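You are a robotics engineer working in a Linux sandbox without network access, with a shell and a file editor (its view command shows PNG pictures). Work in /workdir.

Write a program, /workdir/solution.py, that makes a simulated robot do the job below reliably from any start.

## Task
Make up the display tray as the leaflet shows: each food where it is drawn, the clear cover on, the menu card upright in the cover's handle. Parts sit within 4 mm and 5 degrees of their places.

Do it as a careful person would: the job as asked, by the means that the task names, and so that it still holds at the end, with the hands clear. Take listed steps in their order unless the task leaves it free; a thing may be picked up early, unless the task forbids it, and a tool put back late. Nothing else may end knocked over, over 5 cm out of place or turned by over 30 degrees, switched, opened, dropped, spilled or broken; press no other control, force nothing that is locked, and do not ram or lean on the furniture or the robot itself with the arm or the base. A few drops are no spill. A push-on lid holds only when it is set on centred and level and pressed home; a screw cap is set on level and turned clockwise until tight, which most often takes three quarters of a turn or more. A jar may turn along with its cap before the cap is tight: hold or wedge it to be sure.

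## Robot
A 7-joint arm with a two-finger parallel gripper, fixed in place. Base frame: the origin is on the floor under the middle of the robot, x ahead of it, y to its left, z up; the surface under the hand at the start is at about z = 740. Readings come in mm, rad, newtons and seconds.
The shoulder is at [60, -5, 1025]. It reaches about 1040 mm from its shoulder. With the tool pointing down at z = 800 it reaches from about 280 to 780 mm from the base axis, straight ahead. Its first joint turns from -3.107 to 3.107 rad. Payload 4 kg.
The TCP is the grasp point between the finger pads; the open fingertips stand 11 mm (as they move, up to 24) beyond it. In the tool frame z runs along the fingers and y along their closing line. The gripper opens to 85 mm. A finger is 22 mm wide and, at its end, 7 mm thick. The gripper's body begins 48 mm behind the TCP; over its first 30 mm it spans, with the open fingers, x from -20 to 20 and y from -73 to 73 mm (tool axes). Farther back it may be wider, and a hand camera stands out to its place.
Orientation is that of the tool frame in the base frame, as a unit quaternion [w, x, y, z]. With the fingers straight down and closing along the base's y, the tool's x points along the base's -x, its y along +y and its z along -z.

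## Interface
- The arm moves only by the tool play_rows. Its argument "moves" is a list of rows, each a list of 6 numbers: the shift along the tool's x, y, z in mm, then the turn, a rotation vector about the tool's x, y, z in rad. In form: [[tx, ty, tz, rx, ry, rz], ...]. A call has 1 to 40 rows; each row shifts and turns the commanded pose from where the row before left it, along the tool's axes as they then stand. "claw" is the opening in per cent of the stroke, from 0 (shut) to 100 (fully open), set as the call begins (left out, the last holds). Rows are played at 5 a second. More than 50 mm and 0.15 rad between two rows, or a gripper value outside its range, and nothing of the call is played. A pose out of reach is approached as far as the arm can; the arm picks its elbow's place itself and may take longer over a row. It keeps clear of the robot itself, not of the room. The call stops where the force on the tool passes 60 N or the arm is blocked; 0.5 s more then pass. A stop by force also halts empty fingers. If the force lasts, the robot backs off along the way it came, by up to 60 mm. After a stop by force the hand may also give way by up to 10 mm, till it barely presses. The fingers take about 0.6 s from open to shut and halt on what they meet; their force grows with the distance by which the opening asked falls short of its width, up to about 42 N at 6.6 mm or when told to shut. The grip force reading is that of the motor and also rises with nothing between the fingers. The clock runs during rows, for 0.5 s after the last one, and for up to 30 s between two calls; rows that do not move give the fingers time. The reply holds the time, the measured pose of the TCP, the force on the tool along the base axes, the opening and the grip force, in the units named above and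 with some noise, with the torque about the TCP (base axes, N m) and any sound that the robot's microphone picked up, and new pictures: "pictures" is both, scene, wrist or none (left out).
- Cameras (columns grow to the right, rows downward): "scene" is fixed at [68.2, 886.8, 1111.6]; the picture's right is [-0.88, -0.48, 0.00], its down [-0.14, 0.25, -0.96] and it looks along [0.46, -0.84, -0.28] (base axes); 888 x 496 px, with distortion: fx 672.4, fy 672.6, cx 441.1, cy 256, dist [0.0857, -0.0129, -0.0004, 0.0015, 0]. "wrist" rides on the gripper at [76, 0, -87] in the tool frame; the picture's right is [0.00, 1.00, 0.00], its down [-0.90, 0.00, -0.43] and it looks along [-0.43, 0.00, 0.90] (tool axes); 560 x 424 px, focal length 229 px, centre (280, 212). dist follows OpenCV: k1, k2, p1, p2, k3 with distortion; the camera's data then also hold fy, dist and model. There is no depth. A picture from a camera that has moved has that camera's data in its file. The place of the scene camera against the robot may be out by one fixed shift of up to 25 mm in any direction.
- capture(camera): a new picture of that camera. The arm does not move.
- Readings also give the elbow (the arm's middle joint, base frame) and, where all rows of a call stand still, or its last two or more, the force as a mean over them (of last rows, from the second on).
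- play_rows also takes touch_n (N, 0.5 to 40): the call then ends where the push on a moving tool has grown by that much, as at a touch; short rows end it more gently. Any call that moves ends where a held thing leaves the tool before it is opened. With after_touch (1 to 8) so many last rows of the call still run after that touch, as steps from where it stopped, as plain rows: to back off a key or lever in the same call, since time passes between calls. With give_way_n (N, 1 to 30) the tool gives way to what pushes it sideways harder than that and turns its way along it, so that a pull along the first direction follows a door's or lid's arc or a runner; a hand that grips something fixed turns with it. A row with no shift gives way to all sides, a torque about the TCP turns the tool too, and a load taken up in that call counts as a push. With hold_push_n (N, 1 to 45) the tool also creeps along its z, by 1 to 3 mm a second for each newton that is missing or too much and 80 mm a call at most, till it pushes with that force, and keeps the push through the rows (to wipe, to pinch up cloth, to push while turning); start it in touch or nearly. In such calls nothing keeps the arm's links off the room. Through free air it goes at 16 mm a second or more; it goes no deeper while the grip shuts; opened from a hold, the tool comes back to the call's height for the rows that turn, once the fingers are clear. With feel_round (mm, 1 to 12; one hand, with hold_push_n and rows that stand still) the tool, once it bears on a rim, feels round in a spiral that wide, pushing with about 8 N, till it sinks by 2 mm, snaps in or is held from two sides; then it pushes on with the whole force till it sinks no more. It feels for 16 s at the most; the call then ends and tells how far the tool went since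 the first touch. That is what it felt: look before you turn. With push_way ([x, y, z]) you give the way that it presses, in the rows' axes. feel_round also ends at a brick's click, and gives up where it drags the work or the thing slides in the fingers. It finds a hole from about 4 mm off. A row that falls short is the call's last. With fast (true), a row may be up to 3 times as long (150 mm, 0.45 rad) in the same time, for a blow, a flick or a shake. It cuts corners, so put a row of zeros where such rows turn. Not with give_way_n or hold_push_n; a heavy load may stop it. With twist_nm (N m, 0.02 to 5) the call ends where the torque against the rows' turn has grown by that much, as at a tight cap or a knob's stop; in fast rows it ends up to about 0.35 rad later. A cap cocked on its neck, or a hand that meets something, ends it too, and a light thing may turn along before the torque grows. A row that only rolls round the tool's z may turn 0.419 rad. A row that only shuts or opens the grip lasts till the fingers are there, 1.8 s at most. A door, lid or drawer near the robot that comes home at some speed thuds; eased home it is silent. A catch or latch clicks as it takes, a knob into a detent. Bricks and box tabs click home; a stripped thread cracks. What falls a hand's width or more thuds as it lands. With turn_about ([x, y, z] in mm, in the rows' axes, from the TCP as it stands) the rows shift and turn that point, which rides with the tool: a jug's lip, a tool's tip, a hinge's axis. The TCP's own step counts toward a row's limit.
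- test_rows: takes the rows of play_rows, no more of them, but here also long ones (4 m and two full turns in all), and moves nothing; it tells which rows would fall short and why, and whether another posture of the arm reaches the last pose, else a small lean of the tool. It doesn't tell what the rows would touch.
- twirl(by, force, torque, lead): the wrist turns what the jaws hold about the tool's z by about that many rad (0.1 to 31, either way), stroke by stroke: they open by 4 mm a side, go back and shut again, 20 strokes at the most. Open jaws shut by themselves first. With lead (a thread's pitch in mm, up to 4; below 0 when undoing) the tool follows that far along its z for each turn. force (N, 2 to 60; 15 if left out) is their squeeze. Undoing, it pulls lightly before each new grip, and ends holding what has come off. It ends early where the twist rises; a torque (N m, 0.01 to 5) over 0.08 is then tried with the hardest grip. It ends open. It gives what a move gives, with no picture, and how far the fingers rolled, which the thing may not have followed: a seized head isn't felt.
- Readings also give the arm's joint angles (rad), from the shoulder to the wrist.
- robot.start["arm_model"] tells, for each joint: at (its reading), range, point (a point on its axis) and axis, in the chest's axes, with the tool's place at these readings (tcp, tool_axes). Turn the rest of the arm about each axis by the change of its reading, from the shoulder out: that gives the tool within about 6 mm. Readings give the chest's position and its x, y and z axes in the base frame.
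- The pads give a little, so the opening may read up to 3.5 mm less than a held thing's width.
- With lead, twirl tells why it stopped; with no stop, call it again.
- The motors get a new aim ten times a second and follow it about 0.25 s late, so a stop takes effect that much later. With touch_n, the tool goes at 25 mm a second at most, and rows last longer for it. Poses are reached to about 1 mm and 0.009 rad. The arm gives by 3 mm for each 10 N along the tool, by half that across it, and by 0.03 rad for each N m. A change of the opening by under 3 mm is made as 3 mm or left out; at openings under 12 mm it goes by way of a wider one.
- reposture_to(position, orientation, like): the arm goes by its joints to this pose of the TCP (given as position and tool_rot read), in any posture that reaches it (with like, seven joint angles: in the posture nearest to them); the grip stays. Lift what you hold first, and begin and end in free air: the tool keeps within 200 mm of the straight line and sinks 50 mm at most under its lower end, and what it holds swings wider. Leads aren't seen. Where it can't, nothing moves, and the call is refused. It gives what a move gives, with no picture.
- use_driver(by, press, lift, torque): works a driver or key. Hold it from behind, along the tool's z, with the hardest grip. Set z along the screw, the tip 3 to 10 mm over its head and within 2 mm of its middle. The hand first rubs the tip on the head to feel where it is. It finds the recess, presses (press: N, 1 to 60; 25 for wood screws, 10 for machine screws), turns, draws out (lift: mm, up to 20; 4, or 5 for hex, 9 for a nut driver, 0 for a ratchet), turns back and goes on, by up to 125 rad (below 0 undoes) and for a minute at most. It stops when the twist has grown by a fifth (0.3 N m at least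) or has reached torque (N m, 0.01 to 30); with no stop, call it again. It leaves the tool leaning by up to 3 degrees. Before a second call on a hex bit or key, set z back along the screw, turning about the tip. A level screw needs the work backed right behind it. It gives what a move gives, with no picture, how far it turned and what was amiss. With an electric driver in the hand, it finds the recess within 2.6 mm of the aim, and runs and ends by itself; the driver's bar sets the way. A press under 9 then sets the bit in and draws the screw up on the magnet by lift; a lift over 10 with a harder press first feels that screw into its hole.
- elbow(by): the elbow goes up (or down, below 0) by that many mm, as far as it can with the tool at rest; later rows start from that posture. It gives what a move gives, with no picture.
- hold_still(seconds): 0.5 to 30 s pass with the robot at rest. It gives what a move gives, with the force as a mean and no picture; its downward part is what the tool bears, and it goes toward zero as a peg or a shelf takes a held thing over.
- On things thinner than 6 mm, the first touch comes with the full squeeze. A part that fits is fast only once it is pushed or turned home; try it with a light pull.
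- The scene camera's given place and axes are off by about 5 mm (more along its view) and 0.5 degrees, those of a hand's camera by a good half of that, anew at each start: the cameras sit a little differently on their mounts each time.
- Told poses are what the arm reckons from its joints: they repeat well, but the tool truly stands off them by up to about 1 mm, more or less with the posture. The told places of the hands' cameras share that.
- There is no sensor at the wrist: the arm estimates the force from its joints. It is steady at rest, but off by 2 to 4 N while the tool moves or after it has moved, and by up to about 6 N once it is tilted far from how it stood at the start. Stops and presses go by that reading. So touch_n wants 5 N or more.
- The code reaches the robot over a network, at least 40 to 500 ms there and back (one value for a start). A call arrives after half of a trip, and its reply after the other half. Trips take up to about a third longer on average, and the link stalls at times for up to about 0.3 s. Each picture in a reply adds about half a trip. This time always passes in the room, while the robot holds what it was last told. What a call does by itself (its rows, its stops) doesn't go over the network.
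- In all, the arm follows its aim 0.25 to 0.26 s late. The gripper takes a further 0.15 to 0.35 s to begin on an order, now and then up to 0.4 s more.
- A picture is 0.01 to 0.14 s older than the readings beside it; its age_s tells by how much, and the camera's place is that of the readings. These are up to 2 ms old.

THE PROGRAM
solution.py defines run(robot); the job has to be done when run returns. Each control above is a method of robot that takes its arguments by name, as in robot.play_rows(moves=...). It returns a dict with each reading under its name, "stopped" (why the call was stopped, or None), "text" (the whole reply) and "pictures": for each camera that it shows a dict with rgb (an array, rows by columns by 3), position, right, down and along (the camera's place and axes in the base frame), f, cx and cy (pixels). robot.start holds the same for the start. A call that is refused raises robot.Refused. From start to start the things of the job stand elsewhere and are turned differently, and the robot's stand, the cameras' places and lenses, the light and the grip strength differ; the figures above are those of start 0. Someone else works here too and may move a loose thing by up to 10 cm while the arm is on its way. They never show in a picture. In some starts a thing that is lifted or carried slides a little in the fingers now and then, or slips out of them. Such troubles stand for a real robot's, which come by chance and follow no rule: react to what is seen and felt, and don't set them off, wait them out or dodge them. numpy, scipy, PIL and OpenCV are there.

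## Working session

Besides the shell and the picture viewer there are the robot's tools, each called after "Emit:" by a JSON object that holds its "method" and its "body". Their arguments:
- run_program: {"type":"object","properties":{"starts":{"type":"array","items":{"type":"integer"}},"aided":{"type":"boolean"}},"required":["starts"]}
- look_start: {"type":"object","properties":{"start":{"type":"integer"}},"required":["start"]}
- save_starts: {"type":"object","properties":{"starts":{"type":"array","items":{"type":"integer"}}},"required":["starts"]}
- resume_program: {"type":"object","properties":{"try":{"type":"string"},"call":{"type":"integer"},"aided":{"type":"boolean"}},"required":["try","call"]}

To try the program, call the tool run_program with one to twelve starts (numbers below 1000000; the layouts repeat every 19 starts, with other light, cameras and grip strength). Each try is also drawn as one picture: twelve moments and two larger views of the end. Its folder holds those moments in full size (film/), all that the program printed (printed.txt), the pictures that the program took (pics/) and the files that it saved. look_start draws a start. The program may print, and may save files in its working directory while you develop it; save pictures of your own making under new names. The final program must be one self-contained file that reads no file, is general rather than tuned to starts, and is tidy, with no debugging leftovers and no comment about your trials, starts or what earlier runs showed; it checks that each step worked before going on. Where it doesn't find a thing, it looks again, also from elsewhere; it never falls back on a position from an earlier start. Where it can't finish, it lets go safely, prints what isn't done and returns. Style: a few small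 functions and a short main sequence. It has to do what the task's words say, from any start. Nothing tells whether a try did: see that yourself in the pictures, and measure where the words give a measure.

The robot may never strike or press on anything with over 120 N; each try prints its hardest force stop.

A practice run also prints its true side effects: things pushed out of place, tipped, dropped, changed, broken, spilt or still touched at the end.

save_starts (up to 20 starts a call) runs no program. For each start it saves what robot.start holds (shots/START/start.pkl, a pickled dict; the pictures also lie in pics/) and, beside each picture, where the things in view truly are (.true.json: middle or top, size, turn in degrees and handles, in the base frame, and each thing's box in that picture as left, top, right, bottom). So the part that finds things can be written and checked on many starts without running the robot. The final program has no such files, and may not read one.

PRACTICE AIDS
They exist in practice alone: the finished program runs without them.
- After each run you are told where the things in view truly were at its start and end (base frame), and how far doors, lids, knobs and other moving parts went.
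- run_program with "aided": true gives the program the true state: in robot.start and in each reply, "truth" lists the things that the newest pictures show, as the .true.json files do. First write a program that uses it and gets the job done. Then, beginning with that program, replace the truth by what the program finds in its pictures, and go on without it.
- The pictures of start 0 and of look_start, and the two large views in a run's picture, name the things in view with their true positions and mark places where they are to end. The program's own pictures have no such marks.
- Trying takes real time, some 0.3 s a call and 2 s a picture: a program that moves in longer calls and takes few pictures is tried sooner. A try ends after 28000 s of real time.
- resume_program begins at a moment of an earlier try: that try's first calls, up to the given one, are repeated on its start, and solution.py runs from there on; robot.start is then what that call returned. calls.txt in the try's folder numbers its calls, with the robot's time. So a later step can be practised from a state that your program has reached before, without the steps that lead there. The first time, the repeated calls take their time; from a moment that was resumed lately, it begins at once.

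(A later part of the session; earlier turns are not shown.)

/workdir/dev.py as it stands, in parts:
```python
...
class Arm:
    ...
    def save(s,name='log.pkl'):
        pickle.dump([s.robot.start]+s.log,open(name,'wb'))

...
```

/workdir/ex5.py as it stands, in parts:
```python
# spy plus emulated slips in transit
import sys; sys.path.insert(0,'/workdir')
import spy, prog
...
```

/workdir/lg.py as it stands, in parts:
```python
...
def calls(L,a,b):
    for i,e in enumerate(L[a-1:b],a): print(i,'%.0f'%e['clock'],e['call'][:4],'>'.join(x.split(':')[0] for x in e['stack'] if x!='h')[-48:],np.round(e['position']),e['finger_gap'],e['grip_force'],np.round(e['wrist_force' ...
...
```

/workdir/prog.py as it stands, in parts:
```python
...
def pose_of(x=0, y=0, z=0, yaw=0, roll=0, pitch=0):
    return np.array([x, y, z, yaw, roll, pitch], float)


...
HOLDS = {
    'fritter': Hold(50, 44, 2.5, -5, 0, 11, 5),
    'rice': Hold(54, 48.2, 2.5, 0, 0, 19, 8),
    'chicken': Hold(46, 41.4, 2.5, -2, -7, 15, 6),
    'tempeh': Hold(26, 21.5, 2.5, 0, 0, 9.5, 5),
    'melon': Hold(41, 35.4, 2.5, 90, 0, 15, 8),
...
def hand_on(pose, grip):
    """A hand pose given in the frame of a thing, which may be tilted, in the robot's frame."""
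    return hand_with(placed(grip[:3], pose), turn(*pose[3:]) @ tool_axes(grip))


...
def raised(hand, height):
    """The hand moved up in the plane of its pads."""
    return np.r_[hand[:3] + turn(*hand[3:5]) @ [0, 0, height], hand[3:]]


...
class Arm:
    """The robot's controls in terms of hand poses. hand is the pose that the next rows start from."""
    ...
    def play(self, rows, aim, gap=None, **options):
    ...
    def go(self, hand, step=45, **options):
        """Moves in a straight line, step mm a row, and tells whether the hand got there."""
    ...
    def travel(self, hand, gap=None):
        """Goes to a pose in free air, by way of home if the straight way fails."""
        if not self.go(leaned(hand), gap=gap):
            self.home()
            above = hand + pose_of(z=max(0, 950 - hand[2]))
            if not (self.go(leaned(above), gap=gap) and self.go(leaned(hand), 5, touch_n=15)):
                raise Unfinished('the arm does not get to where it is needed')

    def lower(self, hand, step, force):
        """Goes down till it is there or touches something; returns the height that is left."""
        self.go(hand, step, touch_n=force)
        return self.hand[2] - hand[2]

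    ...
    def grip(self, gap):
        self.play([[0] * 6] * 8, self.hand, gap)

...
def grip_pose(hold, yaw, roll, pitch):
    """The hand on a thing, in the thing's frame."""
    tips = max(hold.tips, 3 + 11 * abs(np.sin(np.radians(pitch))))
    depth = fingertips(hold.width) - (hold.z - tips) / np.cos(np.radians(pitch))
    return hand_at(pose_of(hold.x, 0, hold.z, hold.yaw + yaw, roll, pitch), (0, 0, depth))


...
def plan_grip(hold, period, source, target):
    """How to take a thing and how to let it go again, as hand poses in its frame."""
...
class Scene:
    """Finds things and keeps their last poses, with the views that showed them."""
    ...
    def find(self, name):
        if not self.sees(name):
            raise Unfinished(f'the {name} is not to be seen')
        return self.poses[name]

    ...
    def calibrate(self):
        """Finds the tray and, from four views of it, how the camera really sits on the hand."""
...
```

```bash
cd /workdir && cat > ex15.py <<'E'
# jolts on the fritter by grip geometry
import sys; sys.path.insert(0,'/workdir')
from prog import *
V={'base':{}, 'roll5':dict(roll=5), 'pitch15':dict(pitch=15), 'low':dict(dz=-2.5), 'high':dict(dz=3), 'x7':dict(dx=7),
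   'firm':dict(ds=-4), 'far':dict(pre=25), 'side':dict(dy=1.5), 'give':dict(opt=dict(give_way_n=3))}
def run(robot):
    arm=Arm(robot); sc=Scene(arm); sc.calibrate(); rng=np.random.default_rng(); name='fritter'; hold=HOLDS[name]
    res={k:[] for k in V}
    for rnd in range(20):
        sc.find(name); p=sc.poses[name]
        take,_=plan_grip(hold,360,p,p); side=take[3]-hold.yaw
        arm.travel(raised(hand_on(p,take),60),hold.width+14); arm.lower(raised(hand_on(p,take),3),5,10)
        for k in rng.permutation(list(V)):
            v=V[k]; hand=hand_on(p,grip_pose(hold._replace(x=v.get('dx',0)),side+rng.uniform(-2,2),take[4]+v.get('roll',0),take[5]+v.get('pitch',0))+pose_of(0,v.get('dy',0)+rng.uniform(-.5,.5),v.get('dz',0)+(2 if 'roll' in v else 0)))
            arm.play([[0]*6]*4,arm.hand,hold.width+12); arm.go(hand,3)
            arm.grip(hold.width+v.get('pre',3.5))
            arm.play([[0]*6]*8,arm.hand,hold.squeeze+v.get('ds',0),**v.get('opt',{}))
            res[k].append((bool(arm.stopped),arm.gap,arm.squeeze))
        arm.grip(hold.width+10); arm.travel(raised(arm.hand,80))
    for k,r in res.items():
        r=np.array(r); print(k,'%d/%d gap %.1f F %.1f'%(r[:,0].sum(),len(r),*np.median(r[:,1:],0)),end=' | ')
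E
printf "import sys; sys.path.insert(0,'/workdir')\nfrom ex15 import run\n" > solution.py
```

```text
(no output)
```

Emit:
{"method": "run_program", "body": {"starts": [78,104,47], "aided": true}}

```text
start 78: the program crashed; ended at 905 s after 401 calls; force stops 0; side effects: show fritter broken; picture: runs/082_start78/film.png
truly, at the start (base frame, mm): display tray middle [379.0, -482.0, 763.0], turned 90.0 degrees; rice block middle [741.0, -214.0, 763.0], turned -43.0 degrees; vegetable fritter middle [688.0, -276.0, 755.0], turned -113.0 degrees; fried chicken piece middle [630.0, -332.0, 759.0], turned -36.0 degrees; tempeh finger middle [678.0, -128.0, 753.0], turned -45.0 degrees; tempeh finger middle [643.0, -169.0, 753.0], turned -40.0 degrees; corn round middle [598.0, -215.0, 761.0], turned -133.0 degrees; watermelon block middle [551.0, -269.0, 757.0], turned -137.0 degrees; clear tray cover middle [95.0, -750.0, 776.0], turned -131.0 degrees; menu card middle [722.0, -385.0, 778.0], turned -145.0 degrees; portion pan middle [650.0, -235.0, 746.0], turned -133.0 degrees
truly, at the end (base frame, mm): display tray middle [379.0, -482.0, 763.0], turned 90.0 degrees; rice block middle [741.0, -214.0, 763.0], turned -43.0 degrees; vegetable fritter middle [686.0, -269.0, 755.0], turned -118.0 degrees; fried chicken piece middle [630.0, -332.0, 759.0], turned -36.0 degrees; tempeh finger middle [678.0, -128.0, 753.0], turned -45.0 degrees; tempeh finger middle [643.0, -169.0, 753.0], turned -40.0 degrees; corn round middle [598.0, -215.0, 761.0], turned -133.0 degrees; watermelon block middle [551.0, -269.0, 757.0], turned -137.0 degrees; clear tray cover middle [95.0, -750.0, 776.0], turned -131.0 degrees; menu card middle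 [722.0, -385.0, 778.0], turned -145.0 degrees; portion pan middle [650.0, -235.0, 746.0], turned -133.0 degrees; card stand middle [722.0, -385.0, 751.0], turned -55.0 degrees
Traceback (most recent call last):
  File "/workdir/ex15.py", line 10, in run
    sc.find(name); p=sc.poses[name]
    ~~~~~~~^^^^^^
  File "/workdir/prog.py", line 749, in find
    raise Unfinished(f'the {name} is not to be seen')
prog.Unfinished: the fritter is not to be seen

start 104: the program crashed; ended at 776 s after 368 calls; force stops 0; side effects: show fritter broken; show chicken broken; picture: runs/082_start104/film.png
truly, at the start (base frame, mm): display tray middle [625.0, -114.0, 763.0], turned 91.0 degrees; rice block middle [567.0, 266.0, 763.0], turned 0.0 degrees; vegetable fritter middle [572.0, 185.0, 755.0], turned -70.0 degrees; fried chicken piece middle [568.0, 103.0, 759.0], turned 7.0 degrees; tempeh finger middle [463.0, 285.0, 753.0], turned -2.0 degrees; tempeh finger middle [466.0, 231.0, 753.0], turned 3.0 degrees; corn round middle [464.0, 167.0, 761.0], turned -90.0 degrees; watermelon block middle [467.0, 95.0, 757.0], turned -94.0 degrees; clear tray cover middle [560.0, -478.0, 776.0], turned 39.0 degrees; menu card middle [706.0, 165.0, 778.0], turned -87.0 degrees; portion pan middle [516.0, 188.0, 746.0], turned -90.0 degrees
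truly, at the end (base frame, mm): display tray middle [625.0, -114.0, 763.0], turned 91.0 degrees; rice block middle [568.0, 266.0, 763.0], turned 0.0 degrees; vegetable fritter middle [562.0, 187.0, 755.0], turned -68.0 degrees; fried chicken piece middle [568.0, 103.0, 759.0], turned 4.0 degrees; tempeh finger middle [464.0, 285.0, 753.0], turned -2.0 degrees; tempeh finger middle [466.0, 231.0, 753.0], turned 3.0 degrees; corn round middle [464.0, 167.0, 761.0], turned -90.0 degrees; watermelon block middle [466.0, 95.0, 757.0], turned -94.0 degrees; clear tray cover middle [560.0, -478.0, 776.0], turned 39.0 degrees; menu card middle [706.0, 165.0, 778.0], turned -87.0 degrees; portion pan middle [516.0, 187.0, 746.0], turned -90.0 degrees; card stand middle [707.0, 165.0, 751.0], turned 3.0 degrees
Traceback (most recent call last):
  File "/workdir/ex15.py", line 10, in run
    sc.find(name); p=sc.poses[name]
    ~~~~~~~^^^^^^
  File "/workdir/prog.py", line 749, in find
    raise Unfinished(f'the {name} is not to be seen')
prog.Unfinished: the fritter is not to be seen

start 47: the program ran to its end; ended at 2216 s after 974 calls; force stops 0; side effects: show fritter broken; picture: runs/082_start47/film.png
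truly, at the start (base frame, mm): display tray middle [625.0, -114.0, 763.0], turned 91.0 degrees; rice block middle [567.0, 266.0, 763.0], turned 0.0 degrees; vegetable fritter middle [572.0, 185.0, 755.0], turned -70.0 degrees; fried chicken piece middle [568.0, 103.0, 759.0], turned 7.0 degrees; tempeh finger middle [463.0, 285.0, 753.0], turned -2.0 degrees; tempeh finger middle [466.0, 231.0, 753.0], turned 3.0 degrees; corn round middle [464.0, 167.0, 761.0], turned -90.0 degrees; watermelon block middle [467.0, 95.0, 757.0], turned -94.0 degrees; clear tray cover middle [560.0, -478.0, 776.0], turned 39.0 degrees; menu card middle [706.0, 165.0, 778.0], turned -87.0 degrees; portion pan middle [516.0, 188.0, 746.0], turned -90.0 degrees; card stand middle [707.0, 165.0, 751.0], turned 3.0 degrees
truly, at the end (base frame, mm): display tray middle [625.0, -114.0, 763.0], turned 91.0 degrees; rice block middle [575.0, 268.0, 763.0], turned 1.0 degrees; vegetable fritter middle [515.0, 194.0, 755.0], turned -82.0 degrees; fried chicken piece middle [576.0, 105.0, 759.0], turned 8.0 degrees; tempeh finger middle [471.0, 287.0, 753.0], turned -1.0 degrees; tempeh finger middle [473.0, 233.0, 753.0], turned 4.0 degrees; corn round middle [453.0, 161.0, 761.0], turned -83.0 degrees; watermelon block middle [475.0, 97.0, 757.0], turned -93.0 degrees; clear tray cover middle [560.0, -478.0, 776.0], turned 39.0 degrees; menu card middle [706.0, 165.0, 778.0], turned -87.0 degrees; portion pan middle [524.0, 189.0, 746.0], turned -89.0 degrees; card stand middle [707.0, 165.0, 751.0], turned 3.0 degrees
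base 0/20 gap 43.9 F 0.1 | roll5 0/20 gap 43.9 F 0.1 | pitch15 0/20 gap 43.9 F 0.1 | low 0/20 gap 43.9 F 0.1 | high 0/20 gap 43.9 F 0.0 | x7 0/20 gap 43.9 F 0.1 | firm 3/20 gap 40.4 F 1.4 | far 0/20 gap 43.9 F 0.1 | side 0/20 gap 43.9 F 0.1 | give 1/20 gap 44.5 F 0.1 |
```

```bash
cd /workdir && cp prog.py solution.py
```

```text
(no output)
```

```bash
cd /workdir && cmp solution.py runs/078_start110/solution.py && cmp solution.py runs/077_start88/solution.py && echo "solution.py is the tested program"; grep -nE "open\(|truth|pickle|sys\.path|^import|^from" solution.py
for r in 077_start91 077_start98 078_start110; do echo "== $r"; grep -B3 -A8 hold_still runs/$r/calls.txt | awk '{printf "%s:%s:%s  ", $1,$2,substr($4,1,4)}'; echo; done
python - <<'E'
import glob
from PIL import Image, ImageDraw
W=Image.new('RGB',(4*280,3*212))
for i,r in enumerate(('077_start91','077_start98','078_start110')):
    L=open(f'/workdir/runs/{r}/calls.txt').read().splitlines(); k=[j for j,l in enumerate(L) if 'hold_still' in l][0]
    n=sum('capture' in l for l in L[:k]); P=sorted(glob.glob(f'/workdir/runs/{r}/pics/*_wrist.png'))[1:]
    for j,f in enumerate(P[n-2:n+2]):
        im=Image.open(f).convert('RGB').resize((280,212)); ImageDraw.Draw(im).text((4,4),r[4:]+(' before' if j<2 else ' after'),fill='cyan'); W.paste(im,(j*280,i*212))
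W.save('/workdir/v/slips.png')
E
```

```text
solution.py is the tested program
6:from collections import namedtuple
7:from contextlib import contextmanager
8:from itertools import product
10:import cv2
11:import numpy as np
12:from scipy.ndimage import gaussian_filter
13:from scipy.optimize import differential_evolution
14:from scipy.spatial.transform import Rotation
== 077_start91
283:584.0:play  284:585.5:play  285:587.0:play  286:588.7:hold  287:591.3:play  288:592.6:play  289:595.3:play  290:595.5:capt  291:600.5:play  292:600.7:capt  293:606.0:play  294:606.2:capt  
== 077_start98
261:575.5:play  262:578.4:play  263:580.7:play  264:582.6:hold  265:585.4:play  266:586.7:play  267:589.6:play  268:590.0:capt  269:594.2:play  270:594.6:capt  271:598.8:play  272:599.1:capt  
== 078_start110
79:174.0:play  80:175.4:play  81:176.9:play  82:178.7:hold  83:181.6:play  84:182.8:play  85:185.8:play  86:186.1:capt  87:190.1:play  88:190.4:capt  89:193.2:play  90:193.5:capt  
```

View /workdir/v/slips.png

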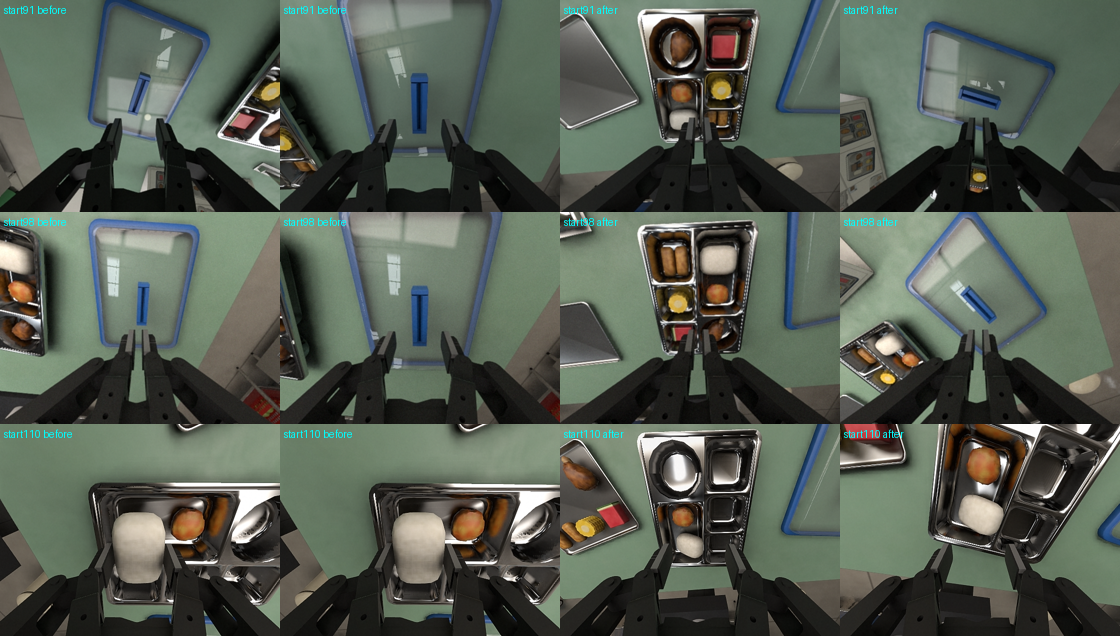

